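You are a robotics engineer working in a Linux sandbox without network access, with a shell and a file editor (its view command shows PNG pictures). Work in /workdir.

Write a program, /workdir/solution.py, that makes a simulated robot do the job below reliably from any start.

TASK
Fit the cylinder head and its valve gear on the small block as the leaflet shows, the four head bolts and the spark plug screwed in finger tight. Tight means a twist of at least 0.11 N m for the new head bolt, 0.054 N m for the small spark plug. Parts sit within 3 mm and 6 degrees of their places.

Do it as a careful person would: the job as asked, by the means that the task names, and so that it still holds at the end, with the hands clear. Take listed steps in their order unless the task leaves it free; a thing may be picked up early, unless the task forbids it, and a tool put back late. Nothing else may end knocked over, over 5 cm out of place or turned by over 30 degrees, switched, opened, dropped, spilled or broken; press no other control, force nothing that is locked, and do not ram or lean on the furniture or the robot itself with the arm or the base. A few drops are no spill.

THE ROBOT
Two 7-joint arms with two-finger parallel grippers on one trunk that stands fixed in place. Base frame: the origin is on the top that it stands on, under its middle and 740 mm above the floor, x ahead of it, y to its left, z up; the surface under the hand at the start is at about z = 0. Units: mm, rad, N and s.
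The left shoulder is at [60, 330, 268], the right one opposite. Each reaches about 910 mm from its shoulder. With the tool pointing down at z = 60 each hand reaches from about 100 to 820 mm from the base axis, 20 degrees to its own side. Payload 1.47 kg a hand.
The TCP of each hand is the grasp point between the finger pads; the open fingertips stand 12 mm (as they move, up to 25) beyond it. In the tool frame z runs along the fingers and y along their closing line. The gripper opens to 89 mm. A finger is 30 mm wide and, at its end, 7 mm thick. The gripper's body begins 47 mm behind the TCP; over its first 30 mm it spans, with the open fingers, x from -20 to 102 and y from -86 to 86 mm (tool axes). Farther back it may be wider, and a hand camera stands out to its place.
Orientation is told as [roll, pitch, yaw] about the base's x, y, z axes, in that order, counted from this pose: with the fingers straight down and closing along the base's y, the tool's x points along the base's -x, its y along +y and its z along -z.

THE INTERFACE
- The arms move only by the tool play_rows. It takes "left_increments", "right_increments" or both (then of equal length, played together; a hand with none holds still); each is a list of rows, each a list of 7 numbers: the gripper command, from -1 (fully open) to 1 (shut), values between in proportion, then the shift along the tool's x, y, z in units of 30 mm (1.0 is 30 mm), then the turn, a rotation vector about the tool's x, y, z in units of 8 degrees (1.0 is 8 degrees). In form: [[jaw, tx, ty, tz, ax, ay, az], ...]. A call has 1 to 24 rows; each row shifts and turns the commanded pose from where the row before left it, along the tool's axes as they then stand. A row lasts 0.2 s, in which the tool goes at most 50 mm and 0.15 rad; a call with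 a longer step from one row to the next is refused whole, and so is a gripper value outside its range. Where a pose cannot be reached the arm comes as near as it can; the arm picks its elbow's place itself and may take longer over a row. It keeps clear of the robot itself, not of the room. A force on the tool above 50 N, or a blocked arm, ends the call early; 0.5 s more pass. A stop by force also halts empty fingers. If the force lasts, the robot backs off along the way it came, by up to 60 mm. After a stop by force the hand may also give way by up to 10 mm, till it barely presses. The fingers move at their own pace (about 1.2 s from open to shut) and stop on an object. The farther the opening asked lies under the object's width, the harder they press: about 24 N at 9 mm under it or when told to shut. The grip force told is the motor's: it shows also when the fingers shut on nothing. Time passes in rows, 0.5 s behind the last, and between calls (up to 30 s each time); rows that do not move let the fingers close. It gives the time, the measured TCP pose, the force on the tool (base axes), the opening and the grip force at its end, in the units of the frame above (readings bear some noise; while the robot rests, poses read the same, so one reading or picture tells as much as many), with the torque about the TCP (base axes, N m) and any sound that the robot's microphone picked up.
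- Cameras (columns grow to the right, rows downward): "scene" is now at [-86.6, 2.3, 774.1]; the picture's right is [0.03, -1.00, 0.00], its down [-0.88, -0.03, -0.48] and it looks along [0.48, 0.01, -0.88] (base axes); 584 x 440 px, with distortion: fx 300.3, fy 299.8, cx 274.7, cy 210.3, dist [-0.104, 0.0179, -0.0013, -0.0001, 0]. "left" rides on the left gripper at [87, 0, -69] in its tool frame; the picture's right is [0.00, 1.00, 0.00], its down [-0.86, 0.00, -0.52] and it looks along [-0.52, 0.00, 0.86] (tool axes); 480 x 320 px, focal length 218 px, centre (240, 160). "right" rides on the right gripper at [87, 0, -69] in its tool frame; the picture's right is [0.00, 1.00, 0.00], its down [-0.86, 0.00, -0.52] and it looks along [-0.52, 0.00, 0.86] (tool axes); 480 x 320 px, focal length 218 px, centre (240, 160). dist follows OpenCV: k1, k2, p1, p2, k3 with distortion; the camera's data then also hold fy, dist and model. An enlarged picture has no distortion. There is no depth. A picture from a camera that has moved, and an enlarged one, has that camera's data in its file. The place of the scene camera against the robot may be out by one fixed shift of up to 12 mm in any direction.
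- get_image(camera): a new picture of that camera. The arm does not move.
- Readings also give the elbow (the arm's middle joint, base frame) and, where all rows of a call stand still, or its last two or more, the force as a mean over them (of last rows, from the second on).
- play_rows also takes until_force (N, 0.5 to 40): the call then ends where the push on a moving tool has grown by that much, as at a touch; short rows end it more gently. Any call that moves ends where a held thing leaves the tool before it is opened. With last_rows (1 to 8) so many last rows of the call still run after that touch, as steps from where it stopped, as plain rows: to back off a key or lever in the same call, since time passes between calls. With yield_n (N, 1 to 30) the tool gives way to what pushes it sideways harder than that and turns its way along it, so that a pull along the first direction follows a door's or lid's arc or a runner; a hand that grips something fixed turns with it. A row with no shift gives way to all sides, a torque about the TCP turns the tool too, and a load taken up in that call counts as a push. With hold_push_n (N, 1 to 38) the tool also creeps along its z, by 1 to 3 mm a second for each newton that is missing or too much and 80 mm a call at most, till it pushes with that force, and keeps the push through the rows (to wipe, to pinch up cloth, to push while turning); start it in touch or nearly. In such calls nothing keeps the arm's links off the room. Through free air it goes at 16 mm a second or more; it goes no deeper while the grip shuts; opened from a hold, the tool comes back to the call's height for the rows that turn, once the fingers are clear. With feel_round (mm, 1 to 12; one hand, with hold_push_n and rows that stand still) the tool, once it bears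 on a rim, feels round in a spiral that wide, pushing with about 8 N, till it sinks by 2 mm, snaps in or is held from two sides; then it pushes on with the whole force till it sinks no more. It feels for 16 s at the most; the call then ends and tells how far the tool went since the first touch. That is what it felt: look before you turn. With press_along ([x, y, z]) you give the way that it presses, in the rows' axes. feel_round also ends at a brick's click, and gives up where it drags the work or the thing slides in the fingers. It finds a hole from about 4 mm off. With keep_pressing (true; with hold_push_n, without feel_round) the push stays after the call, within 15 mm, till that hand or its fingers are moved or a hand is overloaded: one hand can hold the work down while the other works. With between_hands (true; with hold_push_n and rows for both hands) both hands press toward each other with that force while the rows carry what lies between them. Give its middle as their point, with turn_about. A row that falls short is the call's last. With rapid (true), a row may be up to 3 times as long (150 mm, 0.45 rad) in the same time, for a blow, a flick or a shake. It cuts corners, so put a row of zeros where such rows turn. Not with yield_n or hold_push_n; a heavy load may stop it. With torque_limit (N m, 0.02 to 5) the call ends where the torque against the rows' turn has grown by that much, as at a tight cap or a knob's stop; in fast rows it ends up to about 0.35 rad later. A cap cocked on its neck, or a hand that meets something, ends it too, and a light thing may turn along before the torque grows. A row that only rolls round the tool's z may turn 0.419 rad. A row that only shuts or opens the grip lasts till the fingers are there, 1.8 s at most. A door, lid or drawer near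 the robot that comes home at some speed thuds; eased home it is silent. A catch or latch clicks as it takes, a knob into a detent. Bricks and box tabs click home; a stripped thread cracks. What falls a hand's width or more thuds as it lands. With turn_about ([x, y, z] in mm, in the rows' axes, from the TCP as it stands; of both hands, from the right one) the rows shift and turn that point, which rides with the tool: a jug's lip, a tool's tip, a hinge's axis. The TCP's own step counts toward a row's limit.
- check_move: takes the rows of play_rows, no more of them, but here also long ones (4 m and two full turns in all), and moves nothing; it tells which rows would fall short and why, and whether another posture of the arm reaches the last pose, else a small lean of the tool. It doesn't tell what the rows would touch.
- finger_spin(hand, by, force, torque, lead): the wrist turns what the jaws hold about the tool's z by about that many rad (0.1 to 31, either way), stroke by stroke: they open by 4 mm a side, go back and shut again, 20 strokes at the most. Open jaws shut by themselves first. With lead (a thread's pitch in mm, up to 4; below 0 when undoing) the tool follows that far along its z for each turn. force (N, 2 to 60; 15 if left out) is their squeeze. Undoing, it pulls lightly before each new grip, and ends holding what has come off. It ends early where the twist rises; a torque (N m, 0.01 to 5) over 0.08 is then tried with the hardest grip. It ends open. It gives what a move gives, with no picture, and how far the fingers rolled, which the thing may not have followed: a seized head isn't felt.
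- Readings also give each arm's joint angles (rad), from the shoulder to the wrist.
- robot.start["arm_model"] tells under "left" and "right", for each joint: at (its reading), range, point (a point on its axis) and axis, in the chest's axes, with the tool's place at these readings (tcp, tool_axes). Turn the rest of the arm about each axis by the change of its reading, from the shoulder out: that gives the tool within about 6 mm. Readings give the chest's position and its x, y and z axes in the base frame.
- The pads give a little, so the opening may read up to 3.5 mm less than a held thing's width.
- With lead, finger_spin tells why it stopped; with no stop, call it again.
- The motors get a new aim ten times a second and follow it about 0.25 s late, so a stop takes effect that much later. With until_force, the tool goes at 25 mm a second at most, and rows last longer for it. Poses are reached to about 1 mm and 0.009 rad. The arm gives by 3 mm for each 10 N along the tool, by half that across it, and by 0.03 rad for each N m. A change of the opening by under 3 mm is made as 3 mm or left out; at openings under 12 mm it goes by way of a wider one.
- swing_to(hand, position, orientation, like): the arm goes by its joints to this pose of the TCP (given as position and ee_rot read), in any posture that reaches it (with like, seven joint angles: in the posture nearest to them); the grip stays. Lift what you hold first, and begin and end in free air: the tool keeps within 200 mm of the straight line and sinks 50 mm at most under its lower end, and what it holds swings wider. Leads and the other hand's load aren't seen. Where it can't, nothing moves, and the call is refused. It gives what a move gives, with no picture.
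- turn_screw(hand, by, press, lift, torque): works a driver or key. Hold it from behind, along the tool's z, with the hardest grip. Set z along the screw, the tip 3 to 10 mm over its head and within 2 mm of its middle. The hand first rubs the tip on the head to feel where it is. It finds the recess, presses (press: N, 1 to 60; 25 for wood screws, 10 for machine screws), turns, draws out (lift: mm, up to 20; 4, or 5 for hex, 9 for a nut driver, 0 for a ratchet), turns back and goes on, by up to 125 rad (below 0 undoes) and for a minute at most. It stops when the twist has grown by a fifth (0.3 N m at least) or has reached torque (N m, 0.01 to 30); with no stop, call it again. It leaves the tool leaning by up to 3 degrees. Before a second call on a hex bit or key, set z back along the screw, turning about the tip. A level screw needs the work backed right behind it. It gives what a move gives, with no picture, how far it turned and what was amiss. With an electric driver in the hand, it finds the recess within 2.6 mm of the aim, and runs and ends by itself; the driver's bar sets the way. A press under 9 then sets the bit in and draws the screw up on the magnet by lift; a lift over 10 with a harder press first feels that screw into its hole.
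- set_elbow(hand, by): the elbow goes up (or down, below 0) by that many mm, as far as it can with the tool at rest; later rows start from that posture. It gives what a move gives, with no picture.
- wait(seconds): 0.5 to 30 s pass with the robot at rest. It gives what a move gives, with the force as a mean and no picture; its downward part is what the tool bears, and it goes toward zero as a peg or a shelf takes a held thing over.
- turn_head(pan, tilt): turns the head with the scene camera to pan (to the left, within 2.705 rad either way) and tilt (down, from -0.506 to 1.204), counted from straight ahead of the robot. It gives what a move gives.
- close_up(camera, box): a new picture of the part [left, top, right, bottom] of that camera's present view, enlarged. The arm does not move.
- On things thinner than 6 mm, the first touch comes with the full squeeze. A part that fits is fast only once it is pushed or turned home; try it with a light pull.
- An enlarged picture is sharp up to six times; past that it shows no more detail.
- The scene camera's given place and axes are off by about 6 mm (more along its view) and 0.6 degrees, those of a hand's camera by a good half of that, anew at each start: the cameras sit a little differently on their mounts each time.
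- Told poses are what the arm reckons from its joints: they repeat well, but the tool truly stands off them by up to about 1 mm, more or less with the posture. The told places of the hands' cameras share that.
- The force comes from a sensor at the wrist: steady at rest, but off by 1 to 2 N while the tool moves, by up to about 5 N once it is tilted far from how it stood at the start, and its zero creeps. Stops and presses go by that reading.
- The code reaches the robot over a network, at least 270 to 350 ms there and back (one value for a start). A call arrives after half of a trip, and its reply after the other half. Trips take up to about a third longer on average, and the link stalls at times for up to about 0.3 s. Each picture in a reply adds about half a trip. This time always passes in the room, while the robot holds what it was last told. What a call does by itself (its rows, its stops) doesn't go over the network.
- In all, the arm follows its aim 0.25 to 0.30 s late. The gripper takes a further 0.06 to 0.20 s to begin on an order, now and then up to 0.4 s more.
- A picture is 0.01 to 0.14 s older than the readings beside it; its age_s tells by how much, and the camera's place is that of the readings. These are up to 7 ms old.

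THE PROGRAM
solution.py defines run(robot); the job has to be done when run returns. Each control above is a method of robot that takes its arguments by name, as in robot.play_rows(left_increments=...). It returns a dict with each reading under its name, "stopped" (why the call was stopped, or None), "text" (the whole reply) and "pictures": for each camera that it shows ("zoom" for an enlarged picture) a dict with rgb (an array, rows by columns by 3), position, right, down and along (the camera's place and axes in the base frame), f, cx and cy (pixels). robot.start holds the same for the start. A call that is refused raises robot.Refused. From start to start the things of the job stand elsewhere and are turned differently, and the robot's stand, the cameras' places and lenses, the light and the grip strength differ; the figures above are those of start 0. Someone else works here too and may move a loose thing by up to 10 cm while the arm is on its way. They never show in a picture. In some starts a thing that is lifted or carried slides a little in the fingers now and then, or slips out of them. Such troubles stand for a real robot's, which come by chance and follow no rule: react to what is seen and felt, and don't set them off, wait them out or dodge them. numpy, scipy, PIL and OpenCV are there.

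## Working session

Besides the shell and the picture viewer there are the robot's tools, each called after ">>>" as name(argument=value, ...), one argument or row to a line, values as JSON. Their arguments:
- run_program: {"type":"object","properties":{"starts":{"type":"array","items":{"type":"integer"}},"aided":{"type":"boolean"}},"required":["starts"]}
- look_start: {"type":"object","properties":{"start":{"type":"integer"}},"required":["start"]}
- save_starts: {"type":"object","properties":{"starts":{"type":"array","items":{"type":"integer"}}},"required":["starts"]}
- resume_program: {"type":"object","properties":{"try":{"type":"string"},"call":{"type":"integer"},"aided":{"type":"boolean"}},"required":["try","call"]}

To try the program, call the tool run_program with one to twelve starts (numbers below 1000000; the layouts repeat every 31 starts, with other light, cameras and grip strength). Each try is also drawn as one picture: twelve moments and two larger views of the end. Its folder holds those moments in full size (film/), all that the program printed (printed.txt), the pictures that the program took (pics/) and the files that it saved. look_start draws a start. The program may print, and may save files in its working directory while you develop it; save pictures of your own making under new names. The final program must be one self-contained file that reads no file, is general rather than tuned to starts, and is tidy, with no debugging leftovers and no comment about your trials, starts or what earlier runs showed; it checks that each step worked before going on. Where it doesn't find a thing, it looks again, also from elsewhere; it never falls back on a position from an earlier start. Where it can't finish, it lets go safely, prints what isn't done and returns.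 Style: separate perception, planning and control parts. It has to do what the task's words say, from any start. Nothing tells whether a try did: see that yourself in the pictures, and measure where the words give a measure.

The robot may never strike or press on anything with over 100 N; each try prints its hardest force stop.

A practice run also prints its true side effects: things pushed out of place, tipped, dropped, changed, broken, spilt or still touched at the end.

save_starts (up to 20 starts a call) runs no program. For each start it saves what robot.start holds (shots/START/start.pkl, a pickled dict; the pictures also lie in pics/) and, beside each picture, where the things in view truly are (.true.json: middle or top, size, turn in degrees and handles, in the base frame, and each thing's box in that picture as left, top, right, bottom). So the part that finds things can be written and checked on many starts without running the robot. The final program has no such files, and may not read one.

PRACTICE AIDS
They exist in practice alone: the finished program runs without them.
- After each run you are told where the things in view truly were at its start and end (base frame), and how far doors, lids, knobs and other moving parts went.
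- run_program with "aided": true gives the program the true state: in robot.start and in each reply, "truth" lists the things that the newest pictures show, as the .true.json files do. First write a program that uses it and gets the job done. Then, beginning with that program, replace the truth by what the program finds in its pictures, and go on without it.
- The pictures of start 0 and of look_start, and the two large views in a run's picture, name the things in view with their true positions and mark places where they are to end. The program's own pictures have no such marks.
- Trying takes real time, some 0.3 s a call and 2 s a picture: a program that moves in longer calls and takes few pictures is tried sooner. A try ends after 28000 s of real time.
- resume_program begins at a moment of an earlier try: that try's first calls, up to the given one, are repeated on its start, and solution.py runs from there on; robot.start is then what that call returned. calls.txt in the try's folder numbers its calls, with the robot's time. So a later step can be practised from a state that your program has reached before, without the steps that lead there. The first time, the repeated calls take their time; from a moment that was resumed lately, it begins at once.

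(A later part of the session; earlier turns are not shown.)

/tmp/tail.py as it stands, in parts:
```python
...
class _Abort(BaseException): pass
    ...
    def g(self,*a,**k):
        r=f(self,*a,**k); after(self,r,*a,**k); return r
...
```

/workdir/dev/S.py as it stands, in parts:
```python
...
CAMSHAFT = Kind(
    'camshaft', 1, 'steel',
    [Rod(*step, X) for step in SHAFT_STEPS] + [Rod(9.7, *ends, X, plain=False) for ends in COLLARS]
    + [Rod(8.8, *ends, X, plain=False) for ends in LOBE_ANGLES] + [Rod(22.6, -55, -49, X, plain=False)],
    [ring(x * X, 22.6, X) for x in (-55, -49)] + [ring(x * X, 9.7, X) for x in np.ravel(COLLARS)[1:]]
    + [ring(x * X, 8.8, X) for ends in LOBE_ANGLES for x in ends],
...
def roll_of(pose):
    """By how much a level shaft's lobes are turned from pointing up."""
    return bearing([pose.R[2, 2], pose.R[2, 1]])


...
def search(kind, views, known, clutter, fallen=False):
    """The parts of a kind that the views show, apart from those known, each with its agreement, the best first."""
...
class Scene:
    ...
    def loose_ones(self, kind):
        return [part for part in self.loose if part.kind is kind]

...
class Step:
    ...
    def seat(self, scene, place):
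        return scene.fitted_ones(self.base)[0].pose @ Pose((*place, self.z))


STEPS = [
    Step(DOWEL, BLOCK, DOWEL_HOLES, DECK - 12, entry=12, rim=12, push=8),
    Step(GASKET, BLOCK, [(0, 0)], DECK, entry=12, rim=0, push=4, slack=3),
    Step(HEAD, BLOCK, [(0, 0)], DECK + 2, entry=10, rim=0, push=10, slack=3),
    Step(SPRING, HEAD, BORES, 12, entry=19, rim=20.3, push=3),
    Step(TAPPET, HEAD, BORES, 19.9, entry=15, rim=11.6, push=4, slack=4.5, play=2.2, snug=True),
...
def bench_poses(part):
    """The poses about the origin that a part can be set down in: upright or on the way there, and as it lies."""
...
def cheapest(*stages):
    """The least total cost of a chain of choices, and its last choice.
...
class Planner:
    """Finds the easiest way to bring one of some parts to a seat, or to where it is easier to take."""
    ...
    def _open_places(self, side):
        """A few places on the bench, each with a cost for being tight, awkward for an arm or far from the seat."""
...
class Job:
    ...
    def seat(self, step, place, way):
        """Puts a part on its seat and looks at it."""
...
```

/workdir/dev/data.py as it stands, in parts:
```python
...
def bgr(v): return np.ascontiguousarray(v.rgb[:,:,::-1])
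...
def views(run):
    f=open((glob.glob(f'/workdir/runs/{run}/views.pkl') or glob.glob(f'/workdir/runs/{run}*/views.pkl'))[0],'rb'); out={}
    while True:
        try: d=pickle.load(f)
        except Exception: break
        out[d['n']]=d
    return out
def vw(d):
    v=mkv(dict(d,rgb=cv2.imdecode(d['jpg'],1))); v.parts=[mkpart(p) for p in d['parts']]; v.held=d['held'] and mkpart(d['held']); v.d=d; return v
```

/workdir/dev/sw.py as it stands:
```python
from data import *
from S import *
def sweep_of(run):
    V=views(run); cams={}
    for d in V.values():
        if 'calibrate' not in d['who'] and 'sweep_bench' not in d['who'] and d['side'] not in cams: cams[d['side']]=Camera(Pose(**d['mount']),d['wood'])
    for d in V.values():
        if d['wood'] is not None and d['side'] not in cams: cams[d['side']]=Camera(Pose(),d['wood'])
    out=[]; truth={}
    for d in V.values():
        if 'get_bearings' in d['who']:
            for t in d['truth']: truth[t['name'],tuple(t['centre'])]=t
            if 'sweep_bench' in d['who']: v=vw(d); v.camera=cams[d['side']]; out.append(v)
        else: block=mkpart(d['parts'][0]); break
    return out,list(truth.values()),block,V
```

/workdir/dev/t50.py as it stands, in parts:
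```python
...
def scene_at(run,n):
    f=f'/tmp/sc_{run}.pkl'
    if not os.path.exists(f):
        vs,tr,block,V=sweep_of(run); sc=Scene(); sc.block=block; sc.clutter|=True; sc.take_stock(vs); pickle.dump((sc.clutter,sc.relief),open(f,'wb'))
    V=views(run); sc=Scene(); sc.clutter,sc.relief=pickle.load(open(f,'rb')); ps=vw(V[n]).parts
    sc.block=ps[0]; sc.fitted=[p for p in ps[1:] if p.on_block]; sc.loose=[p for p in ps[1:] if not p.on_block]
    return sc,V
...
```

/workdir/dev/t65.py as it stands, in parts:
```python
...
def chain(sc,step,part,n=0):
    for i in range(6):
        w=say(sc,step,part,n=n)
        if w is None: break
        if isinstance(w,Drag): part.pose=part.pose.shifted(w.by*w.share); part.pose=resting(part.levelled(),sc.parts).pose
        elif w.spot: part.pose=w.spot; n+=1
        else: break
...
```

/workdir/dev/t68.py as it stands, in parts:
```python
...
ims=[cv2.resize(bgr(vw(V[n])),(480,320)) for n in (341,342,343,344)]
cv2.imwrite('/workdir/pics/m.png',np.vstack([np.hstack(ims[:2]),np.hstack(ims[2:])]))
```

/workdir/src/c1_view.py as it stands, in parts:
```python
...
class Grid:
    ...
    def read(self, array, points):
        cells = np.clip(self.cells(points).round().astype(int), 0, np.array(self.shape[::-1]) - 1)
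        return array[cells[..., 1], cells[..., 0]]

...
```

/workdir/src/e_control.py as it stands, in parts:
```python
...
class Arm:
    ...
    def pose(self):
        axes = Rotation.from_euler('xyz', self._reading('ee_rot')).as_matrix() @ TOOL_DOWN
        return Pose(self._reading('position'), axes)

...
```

```bash
cd /workdir; grep -n "washer\|SETBACK" runs/035_start86/log.txt | grep -v "gripped\|lifted" | cut -c1-200 | tail -32; grep -n "bolt" runs/035_start86/log.txt | grep "placed\|way\|entry"| cut -c1-170; grep -n lowered runs/035_start86/log.txt | tail -8
```

```text
66: 334   465  522 SETBACK the tappet slipped out of the fingers
130: 629  1058 1443 SETBACK the cap has moved
133: 646  1074 1485 SETBACK the cap is not where it was
144: 691  1152 1553   examined #235 washer [ 439.3 -203.1   15.8] true[-0.3  0.1  0.2] t0
145: 693  1152 1557 way washer left lean0 hold2 tw-130 open30 g[ 0.  0. 24.] crowd5 seat tilt0
149: 709  1179 1574 FORCED washer at [376. -21. 169.] tilt0
150: 709  1179 1574 SETBACK the washer slipped out of the fingers
151: 722  1187 1624 SEEK washer [376. -21. 169.] True [array([ 430., -328.,   16.]), array([ 436., -244.,   16.]), array([ 432., -286.,   16.]), array([448., -44.,   2.])]
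153: 727  1212 1641   examined #247 washer [ 435.5 -244.7   15.8] true[-0.5 -0.3  0.2] t0
154: 729  1212 1646 way washer left lean0 hold2 tw-127 open30 g[-0.  5. 24.] crowd5 seat tilt0
158: 744  1236 1661   entry #251 washer [356.8  17.7 164.3] w17.9 F[-1.4 -0.2  0. ] true[ 0.2  0.3 -0.3] t0
160: 754  1248 1686   placed #253 washer off[0.7 1.1 0. ] roll0.0 true[-0.2 -0.3 -0.5] t0 ok
161: 760  1264 1699   examined #254 washer [ 428.4 -328.4   15.8] true[-1.4  0.4  0.2] t0
162: 762  1264 1702 way washer right lean0 hold2 tw-35 open30 g[ 0.  0. 24.] crowd7 seat tilt0
167: 773  1282 1711   entry #258 washer [316.9 -56.2 163.6] w16.4 F[ 0.2  0.1 -0.5] true[ 0.1 -0.8 -0.6] t0
169: 781  1292 1739   placed #260 washer off[0.  0.3 0. ] roll0.0 true[-0.3 -0.5 -0.5] t0 ok
170: 785  1301 1747   examined #261 washer [ 432.9 -285.6   15.8] true[-0.9 -0.4  0.2] t0
171: 787  1301 1751 way washer right lean0 hold2 tw139 open30 g[ 0.  0. 24.] crowd7 seat tilt0
175: 804  1328 1766   entry #265 washer [355.3 -56.1 163.1] w16.9 F[ 0.3  0.1 -0.5] true[ 1.7 -0.9 -1.1] t1
177: 813  1338 1796   placed #267 washer off[0.2 1.5 0. ] roll0.0 true[-0.5 -0.5 -0.5] t0 ok
179: 823  1354 1811   examined #270 washer [447.6 -42.5   1.5] true[-0.6 -0.5  0.5] t180
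180: 825  1354 1817 way washer right lean0 hold0 tw-37 open30 g[-5.  0. 24.] crowd67 seat tilt0
185: 836  1377 1829   entry #274 washer [314.5  20.1 163. ] w17.7 F[ 0.3  0.  -0.8] true[ 1.5 -1.1 -0. ] t180
187: 845  1387 1891   placed #276 washer off[-1.2  1.3  0. ] roll0.0 true[-0.6 -0.8 -0.5] t180 ok
194: 862  1412 1906 SETBACK the bolt slipped out of the fingers
245:1052  1742 2251 SETBACK the plug slipped out of the fingers
189: 851  1393 1894 way bolt right lean0 hold0 tw-7 open26 g[  0.   0. 102.] crowd0 seat tilt0
198: 881  1442 1956 way bolt right lean0 hold0 tw-29 open26 g[  0.   0. 102.] crowd0 seat tilt0
202: 893  1461 1967   entry #293 bolt [356.4  18.6 204.7] w14.0 F[ 0.2  0.3 -1.3] true?
204: 902  1478 1992   placed #295 bolt off[-0.4 -0.6  0. ] roll0.0 true? ok
206: 908  1484 1996 way bolt right lean0 hold0 tw-56 open26 g[  0.   0. 102.] crowd0 seat tilt0
210: 921  1507 2008   entry #300 bolt [316.1 -56.  204.2] w14.0 F[-0.2  0.5 -1.6] true?
212: 930  1523 2034   placed #302 bolt off[ 0.4 -0.5  0. ] roll0.0 true? ok
215: 943  1551 2048 way bolt left lean0 hold0 tw-77 open26 g[ -3.  -2. 102.] crowd0 seat tilt0
219: 954  1569 2059   entry #308 bolt [356.2 -57.5 205.2] w14.0 F[-1.   0.  -0.4] true[-0.2  0.5 -0.2] t0
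221: 964  1589 2077   placed #310 bolt off[ 0.4 -0.5  0. ] roll0.0 true[-0.1  0.2 -0.5] t0 ok
224: 978  1612 2108 way bolt left lean0 hold1 tw129 open20 g[ 0. 20. 19.] crowd16 SPOT[135.12 -14.34   4.01]
228: 993  1648 2122   entry #317 bolt [159.9  19.7  30.1] w7.5 F[-1.   0.2 -0.7] true?
232:1009  1670 2143 way bolt left lean45 hold0 tw-57 open20 g[-0. 21. 68.] crowd9 seat tilt41
236:1020  1693 2155   entry #324 bolt [316.5  18.4 206.2] w7.5 F[-1.  -0.1 -0.2] true?
238:1031  1709 2235   placed #326 bolt off[ 0.9 -0.7  0. ] roll0.0 true? ok
176: 807  1333 1780   lowered left=-0.2 aside[-0.2  0.4]
186: 839  1382 1850   lowered left=-0.9 aside[0.9 1.1]
203: 896  1473 1988   lowered left=-1.3 aside[-1.1  0.8]
211: 924  1518 2030   lowered left=-1.0 aside[-0.8  0.3]
220: 958  1584 2073   lowered left=-0.5 aside[-1.2 -0.4]
229: 995  1653 2125   lowered left=-0.2 aside[ 0.1 -1.2]
237:1025  1703 2187   lowered left=-9.2 aside[-0.2 -0.3]
255:1225  1920 2401   lowered left=-0.3 aside[-0.3  0.4]
```

```bash
cd /workdir; sed -n 187,205p runs/035_start86/log.txt | cut -c1-250; cd dev; cat > sh.py <<'E'
import sys
from sw import *
run=sys.argv[1]; V=views(run); ns=[int(a) for a in sys.argv[2:]]; ims=[]
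for n in ns:
    v=vw(V[n]); im=bgr(v).copy(); im=cv2.resize(im,(420,280)); cv2.putText(im,f"{n} {V[n]['who'][:2]}",(4,16),0,.5,(0,255,0),1); ims.append(im)
while len(ims)%3: ims.append(np.zeros_like(ims[0]))
cv2.imwrite('/workdir/pics/m.png',np.vstack([np.hstack(ims[i:i+3]) for i in range(0,len(ims),3)]))
E
python3 sh.py 035_start86 275 276 293 294 295 301
```

```text
 845  1387 1891   placed #276 washer off[-1.2  1.3  0. ] roll0.0 true[-0.6 -0.8 -0.5] t180 ok
 849  1393 1893   examined #277 bolt [ 500.8 -316.8   48.5] true?
 851  1393 1894 way bolt right lean0 hold0 tw-7 open26 g[  0.   0. 102.] crowd0 seat tilt0
 854  1397 1895   confirmed #278 [ 500.8 -316.8   48.5] true?
 858  1403 1898   gripped #279 bolt [ 500.8 -316.8   48.5] w14.0 F[ 0.4  0.1 -0.5] true?
 860  1406 1900   lifted #280 bolt [ 500.8 -316.5  114.2] w14.0 F[ 0.1  0.3 -1.4] true?
 862  1412 1906 FORCED bolt at [356.  19. 216.] tilt0
 862  1412 1906 SETBACK the bolt slipped out of the fingers
 875  1422 1948 SEEK bolt [356.  19. 216.] True [array([ 500., -172.,   48.]), array([ 500., -221.,   49.]), array([ 501., -269.,   48.]), array([407., 220.,   7.])]
 875  1422 1948    truth #288 [((500, -173, 49), 0)] believed [(array([ 500., -172.,   48.]), np.float64(1.0)), (array([ 500., -221.,   49.]), np.float64(1.0)), (array([ 501., -269.,   48.]), np.float64(1.0)), (array([407., 220.,   7.]), np.float64(0
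 879  1442 1955   examined #289 bolt [ 500.2 -268.8   48.5] true?
 881  1442 1956 way bolt right lean0 hold0 tw-29 open26 g[  0.   0. 102.] crowd0 seat tilt0
 884  1447 1958   confirmed #290 [ 500.2 -268.8   48.5] true?
 889  1454 1961   gripped #291 bolt [ 500.1 -268.7   48.5] w14.0 F[ 0.4 -0.1 -0.9] true?
 891  1456 1963   lifted #292 bolt [ 499.7 -269.5  114.5] w14.0 F[ 0.3  0.1 -1.4] true?
 893  1461 1967   entry #293 bolt [356.4  18.6 204.7] w14.0 F[ 0.2  0.3 -1.3] true?
 896  1473 1988   lowered left=-1.3 aside[-1.1  0.8]
 902  1478 1992   placed #295 bolt off[-0.4 -0.6  0. ] roll0.0 true? ok
 906  1484 1995   examined #296 bolt [ 500.7 -220.6   48.5] true?
```

View /workdir/pics/m.png

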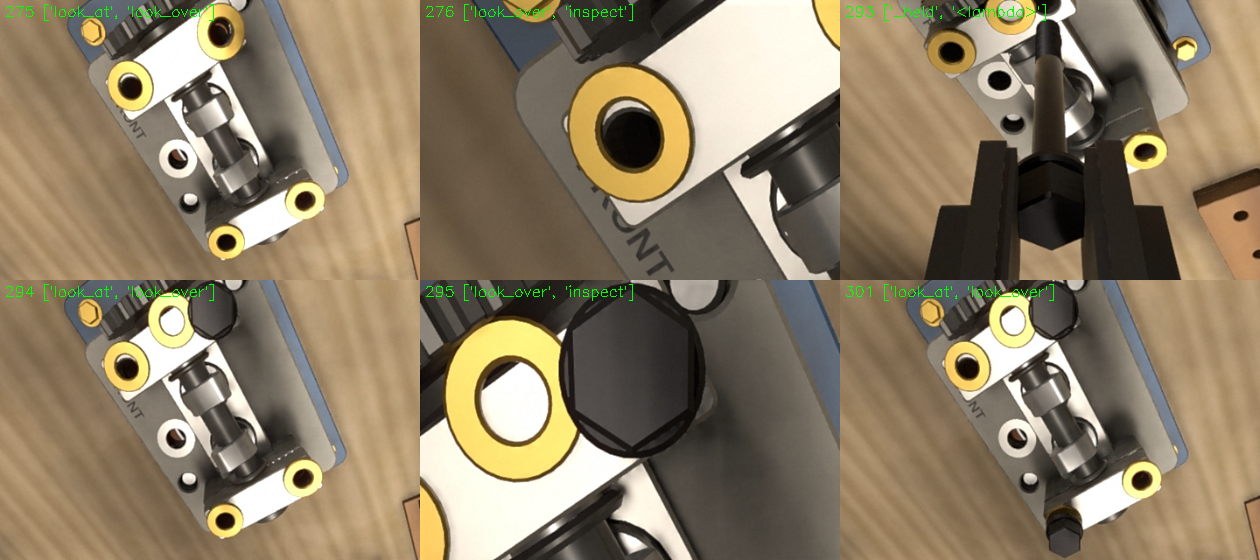

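```bash
cd /workdir; grep -n -B6 "no way to take the camshaft" runs/035_start84/log.txt | head -9 | cut -c1-200; cd dev; cat > t71.py <<'E'
from t65 import *
V=views('035_start84'); n=max(k for k,d in V.items() if d['call']<=678); print(n,V[n]['who'])
sc,V=scene_at('035_start84',n); part=sc.loose_ones(CAMSHAFT)[0]; print(part.pose.p,part.pose.R,part.on_stand,roll_of(part.pose))
step=STEPS[5]; seat=step.seat(sc,step.places[0])
pl=Planner(sc,step,seat,[part],{'left':0,'right':8},[],0)
print(cheapest(pl._holds,pl._picks)[0],cheapest(pl._holds,pl._picks,pl._openings)[0], pl._open_places('left'),bench_poses(part))
chain(sc,step,part)
E
python3 t71.py
```

```text
151- 661  1270 1735   gripped #208 tappet [360.4 215.6   8.3] w21.8 F[-0.2  0.4  0.6] true[ 0.6  0.4 -0.3] t0
152- 663  1272 1737   lifted #209 tappet [360.2 215.5  38.2] w21.8 F[-0.3  0.2 -0.3] true[ 0.8 -0.5 -0.2] t0
153- 665  1275 1740   entry #210 tappet [234.1 165.2 143.2] w21.8 F[-0.4  0.3 -0.1] true[-0.1 -0.2 -0.2] t0
154- 668  1282 1747    play_rows l ['until_force'] at[235. 170. 147.] STOP=stopped in row 14 (left hand): the force on the tool changed by as much as was asked; the commanded pose now lies on the row'
155- 669  1285 1765   lowered left=0.2 aside[ 0.6 -0.4]
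156- 676  1291 1784   placed #213 tappet off[0.7 0.  0. ] roll0.0 true[ 0.5 -0.1 -0.1] t0 ok
157: 678  1300 1793 SETBACK no way to take the camshaft
158- 813  1406 1934 SURVEY missing []
159: 816  1447 1952 SETBACK no way to take the camshaft
213 ['look_over', 'inspect', 'seat', 'fill']
[148.71 209.81  26.  ] [[ 0.54  0.84  0.  ]
 [-0.84  0.54  0.  ]
 [ 0.    0.    1.  ]] True 0.0
10.558846804658614 51.62068597367506 [(np.float64(48.13154643404458), array([ 160., -180.,    0.])), (np.float64(49.14421796845683), array([520., 580.,   0.])), (np.float64(54.47418903995788), array([420., 620.,   0.])), (np.float64(61.558793866041796), array([ 240., -240.,    0.]))] []
  none 1s
```

```bash
cd /workdir; sed -n '/FORCED head/,$p' runs/035_start79/log.txt | cut -c1-230 | head -20; echo; sed -n '/FORCED bolt/,$p' runs/035_start82/log.txt | grep -v "gripped\|lifted\|entry\|lowered\|confirmed\|examined\|check_move" | cut -c1-200 | tail -62
```

```text
 220   283  297 FORCED head at [263.  28. 147.] tilt0
 220   283  297 SETBACK the head slipped out of the fingers
 243   311  416 WORK #100 [((132, 93, 23), 180)] believed []
 243   311  416 SEEK head [263.  28. 147.] False []
 243   311  416    truth #100 [((132, 93, 23), 180)] believed []
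 250   348  433   NOT SEEN #103 head true?
 386   450  576 SURVEY missing [('head', 1)]
 395   493  699 WORK #194 [((132, 93, 23), 180)] believed []
 469   584  795 SURVEY missing [('head', 1)]
 478   614  887 WORK #245 [((132, 93, 23), 180)] believed []
 613   749 1020 SURVEY missing [('head', 1)]
 622   778 1170 WORK #336 [((132, 93, 23), 180)] believed []
 696   869 1258 SURVEY missing [('head', 1)]
 705   894 1411 WORK #387 [((132, 93, 23), 180)] believed []
 705   894 1411 DEFEAT no head is in sight
 707   931 1422 END ['fit a head', 'fit a spring', 'fit a spring', 'fit a tappet', 'fit a tappet', 'fit a camshaft', 'fit a cap', 'fit a cap', 'fit a washer', 'fit a washer', 'fit a washer', 'fit a washer', 'fit a bolt', 'fit a bo

1521  2276 2528 SURVEY missing []
1528  2310 2545 way bolt right lean12 hold0 tw100 open20 g[ 0. 21. 52.] crowd0 SPOT[197.48  98.63   4.01]
1531  2316 2547 SETBACK the bolt has moved
1537  2321 2557 way bolt right lean12 hold0 tw100 open20 g[ 0. 21. 52.] crowd0 SPOT[197.48  98.63   4.01]
1544  2333 2561 SETBACK the fingers missed the bolt
1557  2345 2591 SEEK bolt [  44. -738.   92.] True [array([ 261., -779.,   27.])]
1557  2345 2591    truth #605 [((355, -158, 122), 0)] believed [(array([ 261., -779.,   27.]), np.float64(0.6))]
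1567  2373 2608   studied #608 False [ 260.8 -778.6   26.9] tilt53 true?
1579  2386 2629 SEEK bolt [ 261. -779.   27.] False []
1579  2386 2629    truth #616 [((355, -158, 122), 0)] believed []
1579  2386 2629 SETBACK the bolt is not where it was
1653  2456 2684 SURVEY missing []
1664  2504 2704   studied #667 True [ 234.3 -246.2    6.9] tilt86 true?
1697  2569 2800 SETBACK no way to take the bolt
1832  2673 2896 SURVEY missing [('bolt', 1)]
1841  2712 2922 WORK #758 [((355, -158, 122), 0)] believed []
1915  2786 2984 SURVEY missing [('bolt', 1)]
1924  2821 3003 WORK #809 [((355, -158, 122), 0)] believed []
2060  2937 3088 SURVEY missing []
2067  2968 3102 way bolt right lean-12 hold0 tw-81 open20 g[ 0. 21. 52.] crowd0 SPOT[ 362.1  -578.44    4.01]
2076  2984 3107 SETBACK the fingers missed the bolt
2089  2993 3123 SEEK bolt [  43. -738.   91.] False []
2089  2993 3123    truth #907 [((355, -158, 122), 0)] believed []
2163  3064 3193 SURVEY missing []
2177  3118 3215   studied #958 True [ 234.5 -246.4    6.9] tilt86 true?
2179  3118 3219 way bolt right lean12 hold0 tw166 open20 g[-0. 21. 64.] crowd9 SPOT[ 347.46 -580.51    4.01]
2189  3145 3228 SETBACK the fingers missed the bolt
2203  3161 3252 SEEK bolt [ 235. -246.    7.] True [array([ 355., -184.,   23.])]
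2203  3161 3252    truth #967 [((355, -158, 122), 0)] believed [(array([ 355., -184.,   23.]), np.float64(0.1))]
2205  3196 3275 SETBACK no way to take the bolt
2264  3236 3300 CRASH ^^^^^^
  File "solution.py", line 2241, in fill
    way, views = self.prepare(step, place, shunned, stopovers)
                 ~~~~~~~~~~~~^^^^^^^^^^^^^^^^^^^^^^^^^^^^^^^^^
  File "solution.py", line 2454, in g
    r=f(self,*a,**k); after(self,r,*a,**k); return r
  File "solution.py", line 2276, in prepare
    hands, parts, views, seen_by = self.hands, self.supply(step.kind), [], None
                                               ~~~~~~~~~~~^^^^^^^^^^^
  File "solution.py", line 2267, in supply
    self.eyes.survey(kind if attempt else None)
    ~~~~~~~~~~~~~~~~^^^^^^^^^^^^^^^^^^^^^^^^^^^
  File "solution.py", line 2454, in g
    r=f(self,*a,**k); after(self,r,*a,**k); return r
  File "solution.py", line 2057, in survey
    self.scene.take_stock(self.sweep_bench(), wanted)
                          ~~~~~~~~~~~~~~~~^^
  File "solution.py", line 2020, in sweep_bench
    for view in hands.arm.overview()]
                ~~~~~~~~~~~~~~~~~~^^
  File "solution.py", line 1786, in overview
    return self.pictures(102, 6, 276, tiles=2)
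           ~~~~~~~~~~~~~^^^^^^^^^^^^^^^^^^^^^^
  File "solution.py", line 2454, in g
    r=f(self,*a,**k); after(self,r,*a,**k); return r
  File "solution.py", line 1780, in pictures
    reply = self._call('close_up', camera=self.side, box=[x, y, x + wide, y + high])
  File "solution.py", line 2458, in _call
    if _tm.time()-_T0>_LIMIT: raise _Abort('time limit')
                              ^^^^^^^^^^^^^^^^^^^^^^^^^^
<run_path>._Abort: time limit
```

```bash
cd /workdir; sed -n '/FORCED bolt/,$p' runs/035_start82/log.txt | grep -v "gripped\|lifted\|entry\|lowered\|confirmed\|  truth" | cut -c1-250 | head -48;  awk '$1>=1664 && $1<=1697' runs/035_start82/log.txt | cut -c1-330 | head -8
```

```text
 879  1291 1425 FORCED bolt at [ 370. -183.  218.] tilt0
 879  1291 1425 SETBACK the bolt slipped out of the fingers
 892  1300 1484 SEEK bolt [ 370. -183.  218.] True [array([ 498., -214.,   48.]), array([ 499., -262.,   48.]), array([ 365., -198.,   14.])]
 896  1324 1493   examined #286 bolt [ 498.6 -262.    48.5] true?
 898  1324 1494 way bolt right lean0 hold0 tw-52 open26 g[  0.   8. 102.] crowd9 seat tilt0
 919  1359 1520   placed #292 bolt off[-0.7  0.1  0. ] roll0.0 true? ok
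 926  1380 1530   examined #293 bolt [ 497.1 -213.4   48.5] true[ 0.9 -0.6  0.5] t0
 928  1380 1531 way bolt left lean0 hold0 tw-129 open26 g[ -7.   4. 102.] crowd0 seat tilt0
 949  1415 1559   placed #299 bolt off[-0. -0.  0.] roll0.0 true[ 1.   0.4 -0.5] t0 ok
 962  1458 1643   studied #302 True [ 365.8 -198.    14.9] tilt86 true?
 962  1458 1643   examined #302 bolt [ 365.8 -198.    14.9] true?
 963  1458 1700 DRAG bolt right from[ 366. -198.   15.] by[-156.  -67.    0.] tilt35
 983  1521 1732   studied #306 False [ 209.2 -264.2   14.9] tilt86 true?
 995  1532 1789 SEEK bolt [ 209. -264.   15.] True [array([ 286., -222.,   11.])]
 995  1532 1789 SETBACK the bolt is not where it was
1005  1569 1811   studied #317 True [ 286.5 -223.8   10.4] tilt87 true?
1005  1569 1811   examined #317 bolt [ 286.5 -223.8   10.4] true?
1006  1569 1816    check_move r [] at[ 300. -211.  150.] STOP=None | right hand would fall short: row 11 (row 11: the arm would meet the robot's body; short by 28.0 mm and 0.0 rad; another posture of the arm reaches the last pose)
1007  1569 1819    check_move r [] at[ 300. -211.  150.] STOP=None | right hand would fall short: row 15 (row 15: the arm would meet the robot's body; short by 28.0 mm and 0.0 rad; another posture of the arm reaches the last pose)
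1020  1601 1833   studied #320 True [ 285.1 -223.5   10.3] tilt88 true?
1020  1601 1833   examined #320 bolt [ 285.1 -223.5   10.3] true?
1021  1601 1840    check_move l [] at[ 287. -223.  111.] STOP=None | left hand would fall short: row 10, 13, 14 (row 10: the arm would meet the other arm; short by 3.0 mm and 0.105 rad; no clear posture reaches the last pose from here; it does with t
1022  1601 1843    check_move l [] at[ 287. -223.  111.] STOP=None | left hand would fall short: row 13, 14, 15 (row 13: the arm would meet the other arm; short by 4.0 mm and 0.227 rad; no clear posture reaches the last pose from here; it does with t
1035  1636 1862   studied #323 True [ 286.5 -223.8   10.3] tilt88 true?
1035  1636 1862   examined #323 bolt [ 286.5 -223.8   10.3] true?
1036  1636 1868    check_move r [] at[ 298. -213.  145.] STOP=None | right hand would fall short: row 10 (row 10: the arm would meet the robot's body; short by 28.0 mm and 0.0 rad; another posture of the arm reaches the last pose)
1037  1636 1881 DRAG bolt right from[ 287. -224.   10.] by[  8. -48.   0.] tilt12
1057  1687 1918   studied #327 False [ 293.2 -257.6   10.3] tilt88 true?
1069  1698 1969 SEEK bolt [ 293. -258.   10.] True [array([ 290., -235.,    7.])]
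1069  1698 1969 SETBACK the bolt is not where it was
1081  1749 2001   studied #338 True [ 289.2 -235.3    6.9] tilt86 true?
1081  1749 2001   examined #338 bolt [ 289.2 -235.3    6.9] true?
1082  1749 2017 DRAG bolt right from[ 289. -235.    7.] by[-88. -20.   0.] tilt12
1089  1773 2027    play_rows r ['hold_push_n', 'press_along'] at[ 236. -248.   35.] STOP=stopped in row 21 (right hand): the arm was blocked (hand on something outside); the commanded pose is now the measured one | 
1100  1794 2050   studied #342 True [ 235.  -246.2    6.9] tilt86 true?
1100  1794 2050   examined #342 bolt [ 235.  -246.2    6.9] true?
1102  1794 2062 way bolt right lean-12 hold0 tw-14 open20 g[ 0. 21. 64.] crowd9 SPOT[192.52 100.51   4.01]
1109  1813 2068 SETBACK the fingers missed the bolt
1122  1822 2129 SEEK bolt [ 235. -246.    7.] True [array([ 235., -246.,    7.])]
1135  1868 2157   studied #354 True [ 234.5 -246.2    6.9] tilt86 true?
1135  1868 2157   examined #354 bolt [ 234.5 -246.2    6.9] true?
1137  1868 2164 way bolt left lean-12 hold0 tw88 open20 g[ 0. 21. 64.] crowd9 SPOT[138.7   50.4    4.01]
1144  1885 2170 SETBACK the fingers missed the bolt
1157  1893 2204 SEEK bolt [ 234. -246.    7.] False []
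1293  2018 2325 SURVEY missing [('bolt', 1)]
1302  2052 2359 WORK #454 [((355, -158, 122), 0)] believed []
1376  2124 2421 SURVEY missing [('bolt', 1)]
1385  2158 2442 WORK #505 [((355, -158, 122), 0)] believed []
1664  2504 2704   studied #667 True [ 234.3 -246.2    6.9] tilt86 true?
1664  2504 2704   examined #667 bolt [ 234.3 -246.2    6.9] true?
1666  2504 2707    check_move l [] at[ 236. -246.  110.] STOP=None | left hand would fall short: row 8, 9, 10, 16 (row 8: the arm would meet the other arm; short by 49.0 mm and 0.0 rad; another posture of the arm reaches the last pose)
1668  2504 2711    check_move l [] at[ 236. -246.  110.] STOP=None | left hand would fall short: row 8, 9, 10, 11 (row 8: the arm would meet the other arm; short by 49.0 mm and 0.0 rad; another posture of the arm reaches the last pose)
1670  2504 2716    check_move l [] at[ 236. -246.  110.] STOP=None | left hand would fall short: row 6, 7, 8, 9 (row 6: the arm would meet the other arm; short by 49.0 mm and 0.0 rad; another posture of the arm reaches the last pose)
1672  2504 2722    check_move l [] at[ 236. -246.  110.] STOP=None | left hand would fall short: row 8 (row 8: the arm would meet the other arm; short by 78.0 mm and 0.035 rad; another posture of the arm reaches the last pose)
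1674  2504 2729    check_move l [] at[ 236. -246.  110.] STOP=None | left hand would fall short: row 6, 7, 8 (row 6: the arm would meet the other arm; short by 49.0 mm and 0.0 rad; another posture of the arm reaches the last pose)
1676  2504 2736    check_move l [] at[ 236. -246.  110.] STOP=None | left hand would fall short: row 6, 7, 8, 9 (row 6: the arm would meet the other arm; short by 49.0 mm and 0.0 rad; another posture of the arm reaches the last pose)
```

```bash
cd /workdir; awk '$1>=1100 && $1<=1110 || $1>=1521 && $1<=1545' runs/035_start82/log.txt | cut -c1-200; cd dev; python3 sh.py 035_start82 302 306 317 342 343 355 594 595 596
```

```text
1100  1794 2050   studied #342 True [ 235.  -246.2    6.9] tilt86 true?
1100  1794 2050   examined #342 bolt [ 235.  -246.2    6.9] true?
1102  1794 2062 way bolt right lean-12 hold0 tw-14 open20 g[ 0. 21. 64.] crowd9 SPOT[192.52 100.51   4.01]
1105  1805 2065   confirmed #343 [ 235.  -246.2    6.9] true?
1109  1813 2068 SETBACK the fingers missed the bolt
1521  2276 2528 SURVEY missing []
1526  2310 2540   examined #594 bolt [  43.9 -737.8   91.9] true?
1528  2310 2545 way bolt right lean12 hold0 tw100 open20 g[ 0. 21. 52.] crowd0 SPOT[197.48  98.63   4.01]
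1531  2316 2547 SETBACK the bolt has moved
1535  2321 2552   examined #596 bolt [  43.9 -737.8   91.9] true?
1537  2321 2557 way bolt right lean12 hold0 tw100 open20 g[ 0. 21. 52.] crowd0 SPOT[197.48  98.63   4.01]
1540  2326 2558   confirmed #597 [  43.9 -737.8   91.9] true?
1544  2333 2561 SETBACK the fingers missed the bolt
```

View /workdir/pics/m.png

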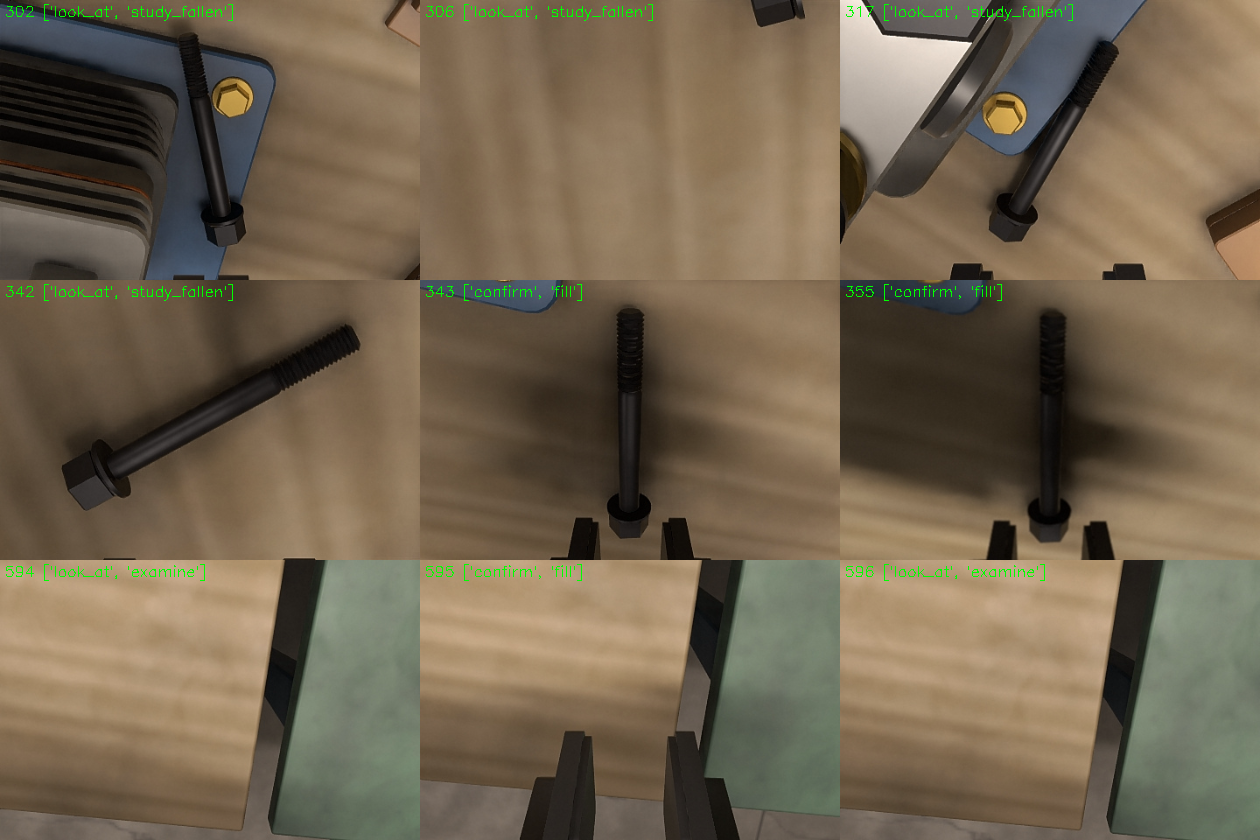

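```bash
cd /workdir; sed -n '/gasket slipped/,/GIVEN UP/p' runs/035_start89/log.txt | grep -v "gripped\|entry\|lowered\|confirmed\|examined\|check_move" | cut -c1-200 | head -40; python3 - <<'E'
import glob,re
for f in sorted(glob.glob('/workdir/runs/03[0-5]*/log.txt')):
    L=open(f).read().split('\n')
    for i,l in enumerate(L):
        if 'slipped out' in l and 'FORCED' not in L[i-1] and 'FORCED' not in L[i-2]:
            s=next((x for x in L[i:i+6] if 'SEEK' in x),''); m=re.search(r'SEEK (\w+) (\[.*?\]) (\w+)',s)
            lift=next((x for x in L[i::-1] if 'gripped' in x),''); g=re.search(r'(\[.*?\])',lift)
            print(f[14:25],m and m.groups(),'from',g and g.group(1), int(l.split()[1])-int(lift.split()[1]) if g else '')
E
```

```text
 199   280  287 SETBACK the gasket slipped out of the fingers
 212   289  307 SEEK gasket [359. 341. 117.] True [array([278., 361.,   9.])]
 212   289  307    truth #88 [((278, 360, 10), 10)] believed [(array([278., 361.,   9.]), np.float64(1.0))]
 222   310  317   studied #91 True [278.  360.4  10.2] tilt10 true[ 0.  -0.4 -0.2] t10
 224   310  318 way gasket left lean0 hold1 tw64 open35 g[-1. 33. 24.] crowd0 seat tilt2
 234   326  325   lifted #94 gasket [278.8 360.1  40.5] w23.1 F[-0.3  0.3 -0.9] true[ 0.2 -0.1 -0.5] t10
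 244   345  338    play_rows l ['hold_push_n', 'press_along', 'feel_round'] at[367. 182. 112.] STOP=stopped in row 9 (left hand): the held thing left the tool; the commanded pose is now the measured o
 245   347  341 SETBACK the gasket slipped out of the fingers
 267   381  454 WORK #108 [((369, 169, 81), 0)] believed [(array([370., 169.,  81.]), np.float64(1.0))]
 267   381  454 SEEK gasket [335. 180.  83.] True [array([370., 169.,  81.])]
 267   381  454    truth #108 [((369, 169, 81), 0)] believed [(array([370., 169.,  81.]), np.float64(1.0))]
 273   416  464 way gasket left lean0 hold1 tw-30 open35 g[ 0. 33. 24.] crowd79 seat tilt0
 284   432  470 SETBACK the fingers missed the gasket
 306   469  580 WORK #121 [((370, 167, 81), 0)] believed [(array([371., 168.,  81.]), np.float64(1.0))]
 306   469  580 SEEK gasket [369. 169.  81.] True [array([371., 168.,  81.])]
 306   469  580    truth #121 [((370, 167, 81), 0)] believed [(array([371., 168.,  81.]), np.float64(1.0))]
 315   515  594 way gasket right lean0 hold1 tw72 open35 g[ 0. 33. 24.] crowd78 seat tilt0
 326   531  601 SETBACK the fingers missed the gasket
 348   566  732 WORK #134 [((377, 168, 81), 0)] believed [(array([377., 168.,  82.]), np.float64(1.0))]
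 348   566  732 SEEK gasket [371. 168.  81.] True [array([377., 168.,  82.])]
 348   566  732    truth #134 [((377, 168, 81), 0)] believed [(array([377., 168.,  82.]), np.float64(1.0))]
 354   598  742 way gasket right lean0 hold0 tw76 open35 g[  0. -33.  24.] crowd43 seat tilt1
 361   610  748 SETBACK the fingers missed the gasket
 383   644  850 WORK #147 [((376, 167, 81), 0)] believed [(array([377., 168.,  82.]), np.float64(1.0))]
 383   644  850 SEEK gasket [377. 169.  82.] True [array([377., 168.,  82.])]
 383   644  850    truth #147 [((376, 167, 81), 0)] believed [(array([377., 168.,  82.]), np.float64(1.0))]
 392   687  863 way gasket left lean0 hold0 tw-14 open35 g[  0. -33.  24.] crowd57 seat tilt0
 400   701  870 SETBACK the fingers missed the gasket
 422   737 1040 WORK #160 [((376, 167, 81), 0)] believed []
 422   737 1040 SEEK gasket [377. 168.  82.] False []
 422   737 1040    truth #160 [((376, 167, 81), 0)] believed []
 557   870 1249 SURVEY missing [('gasket', 1), ('spring', 1)]
 566   912 1384 WORK #251 [((376, 167, 81), 0)] believed []
 641  1009 1520 SURVEY missing [('gasket', 1), ('spring', 1)]
 650  1052 1627 WORK #302 [((376, 167, 81), 0)] believed []
 785  1186 1745 SURVEY missing [('gasket', 1), ('spring', 1)]
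 794  1223 1828 WORK #393 [((376, 167, 81), 0)] believed [(array([377., 168.,  82.]), np.float64(1.0))]
 800  1260 1839 way gasket right lean0 hold1 tw-103 open35 g[ 0. 33. 24.] crowd20 seat tilt0
 807  1272 1844 SETBACK the fingers missed the gasket
 829  1308 1951 WORK #406 [((403, 182, 66), 32)] believed []
030_start19 ('tappet', '[188.  -7.  68.]', 'True') from [188.3  -6.2   8.3] 4
030_start19 ('washer', '[367. -33. 172.]', 'True') from [ 423.6 -228.9   15.8] 9
030_start37 ('cap', '[319. 287. 127.]', 'True') from [129.4 450.    7. ] 10
030_start37 ('washer', '[355.   5. 116.]', 'True') from [372.2 -42.7  15.8] 5
030_start42 ('spring', '[ 126. -176.  126.]', 'True') from [  89.3 -215.6   11. ] 5
030_start42 ('spring', '[200.  47. 123.]', 'True') from [  55.7 -141.9    8.5] 6
030_start42 ('washer', '[ 362. -196.  171.]', 'True') from [ 424.8 -281.5   15.8] 5
030_start44 ('cap', '[143. 427.  66.]', 'True') from [142.6 414.8   7. ] 4
030_start44 ('bolt', '[ 499. -171.  166.]', 'True') from [ 499.8 -171.3   48.5] 5
032_start39 ('washer', '[379. -77. 171.]', 'True') from [ 414.4 -275.3   15.8] 7
032_start39 ('bolt', '[ 489. -352.  166.]', 'True') from [ 489.3 -352.3   48.5] 5
032_start39 ('bolt', '[ 489. -209.  175.]', 'True') from [ 489.  -208.    48.5] 4
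032_start47 ('head', '[174.  82.  54.]', 'True') from [173.5  82.8  23. ] 2
033_start23 ('washer', '[274.  40. 112.]', 'False') from [273.6  38.2   1.5] 4
033_start26 ('cap', '[444. 146.  68.]', 'True') from [443.3 146.6   7. ] 3
033_start26 ('bolt', '[ 440. -460.  165.]', 'True') from [ 441.3 -459.8   48.5] 4
033_start28 ('camshaft', '[335. -15. 181.]', 'False') from [335.1 -15.1 127.7] 4
033_start30 ('gasket', '[437. 316. 117.]', 'True') from [436.5 316.1  15.1] 4
033_start30 ('washer', '[320.  33. 174.]', 'True') from [ 420.7 -142.1   15.8] 8
033_start30 ('washer', '[ 344. -136.  116.]', 'True') from [ 344.  -136.3    1.5] 4
033_start41 ('head', '[135. -81. 139.]', 'True') from [123.3 -79.7  23. ] 4
033_start41 ('camshaft', '[ 336. -217.  185.]', 'False') from [ 336.2 -216.3  127.1] 4
034_start59 ('washer', '[ 431. -242.  117.]', 'True') from [ 435.  -298.2   15.8] 5
034_start59 ('washer', '[470. -66.  54.]', 'True') from [476.3 -71.4   4.7] 4
034_start62 ('dowel', '[181. -39. 120.]', 'True') from [407.6   5.6   9. ] 5
034_start62 ('camshaft', '[516. -49.  48.]', 'True') from [515.  -48.6  17.5] 2
034_start62 ('bolt', '[ 494. -280.  174.]', 'True') from [ 494.3 -280.3   48.5] 4
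034_start63 ('washer', '[ 405. -107.  116.]', 'True') from [ 424.6 -181.9   15.8] 5
034_start70 ('dowel', '[201.  37.  73.]', 'True') from [201.3  36.8  12. ] 4
034_start70 ('dowel', '[304.  63. 127.]', 'True') from [280.3 159.   12. ] 5
034_start70 ('tappet', '[  62. -204.   38.]', 'True') from [  62.  -204.4    8.2] 2
034_start72 ('tappet', '[ 560. -567.  123.]', 'True') from [ 560.2 -567.7    8.2] 4
034_start73 ('washer', '[ 316. -157.  148.]', 'False') from [ 425.9 -324.5   15.8] 13
034_start73 ('bolt', '[ 492. -426.  167.]', 'True') from [ 491.6 -425.9   48.5] 5
034_start75 ('gasket', '[416. 218.  61.]', 'True') from [413.5 222.7  13.4] 4
034_start78 ('tappet', '[ 330. -229.  123.]', 'True') from [ 321.9 -248.3    8.3] 5
034_start78 ('washer', '[359. -63. 176.]', 'True') from [ 428.  -267.9   15.8] 8
035_start10 ('dowel', '[ 474. -322.  127.]', 'True') from [ 473.9 -355.9   12. ] 4
035_start10 ('dowel', '[230. -57. 127.]', 'True') from [ 454.7 -373.5    4.9] 8
035_start10 ('dowel', '[210. -42.  96.]', 'True') from [210.  -41.6   4.9] 4
035_start10 ('cap', '[304. 353. 127.]', 'True') from [139.2 414.7   7. ] 6
035_start82 ('cap', '[549. 216. 243.]', 'True') from [549.1 216.6   7. ] 4
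035_start84 ('gasket', '[350. 391. 116.]', 'True') from [350.3 391.7  15.1] 4
035_start84 ('tappet', '[314.  92. 135.]', 'True') from [460.6 -34.6   8.2] 7
035_start89 ('gasket', '[335. 180.  83.]', 'True') from [278.2 360.3  10.3] 23
035_start91 ('tappet', '[ 269. -388.  124.]', 'True') from [ 268.8 -388.5    8.3] 4
035_start91 ('washer', '[ 424. -209.  117.]', 'True') from [ 426.5 -421.6   15.8] 8
035_start91 ('washer', '[ 428. -295.  117.]', 'True') from [ 428.2 -295.8   15.8] 4
035_start91 ('bolt', '[ 376. -193.  207.]', 'True') from [ 499.8 -368.7   48.5] 6
```

```bash
cd /workdir; awk '$1>=224 && $1<=284' runs/035_start89/log.txt | cut -c1-300; cd dev; python3 sh.py 035_start89 93 94 95 96 97 107 109 110 120
```

```text
 224   310  318 way gasket left lean0 hold1 tw64 open35 g[-1. 33. 24.] crowd0 seat tilt2
 227   317  321   confirmed #92 [278.  360.4  10.2] true[ 0.  -0.4 -0.2] t10
 232   324  323   gripped #93 gasket [278.2 360.3  10.3] w23.1 F[-0.4  0.5  0.6] true[-0.2 -0.3 -0.3] t9
 234   326  325   lifted #94 gasket [278.8 360.1  40.5] w23.1 F[-0.3  0.3 -0.9] true[ 0.2 -0.1 -0.5] t10
 236   330  328   entry #95 gasket [334.7 180.7 112.6] w22.9 F[ 0.   0.  -0.9] true[-0.7  1.3 -1.6] t3
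 239   333  331   entry #97 gasket [335.1 180.6 111.4] w22.9 F[-0.6  0.  -0.5] true[-1.1  1.4 -1.4] t3
 243   342  336   lowered left=12.3 aside[ 0.2 -0.5]
 244   345  338    play_rows l ['hold_push_n', 'press_along', 'feel_round'] at[367. 182. 112.] STOP=stopped in row 9 (left hand): the held thing left the tool; the commanded pose is now the measured one | the left tool went since the first touch: [-0.9, -0.4, -4.6]
 245   347  341 SETBACK the gasket slipped out of the fingers
 267   381  454 WORK #108 [((369, 169, 81), 0)] believed [(array([370., 169.,  81.]), np.float64(1.0))]
 267   381  454 SEEK gasket [335. 180.  83.] True [array([370., 169.,  81.])]
 267   381  454    truth #108 [((369, 169, 81), 0)] believed [(array([370., 169.,  81.]), np.float64(1.0))]
 271   416  464   examined #109 gasket [369.4 169.4  81. ] true[-0.4 -0.4  0. ] t0
 273   416  464 way gasket left lean0 hold1 tw-30 open35 g[ 0. 33. 24.] crowd79 seat tilt0
 276   420  466   confirmed #110 [369.4 169.4  81. ] true[-0.4 -0.4  0. ] t0
 284   432  470 SETBACK the fingers missed the gasket
```

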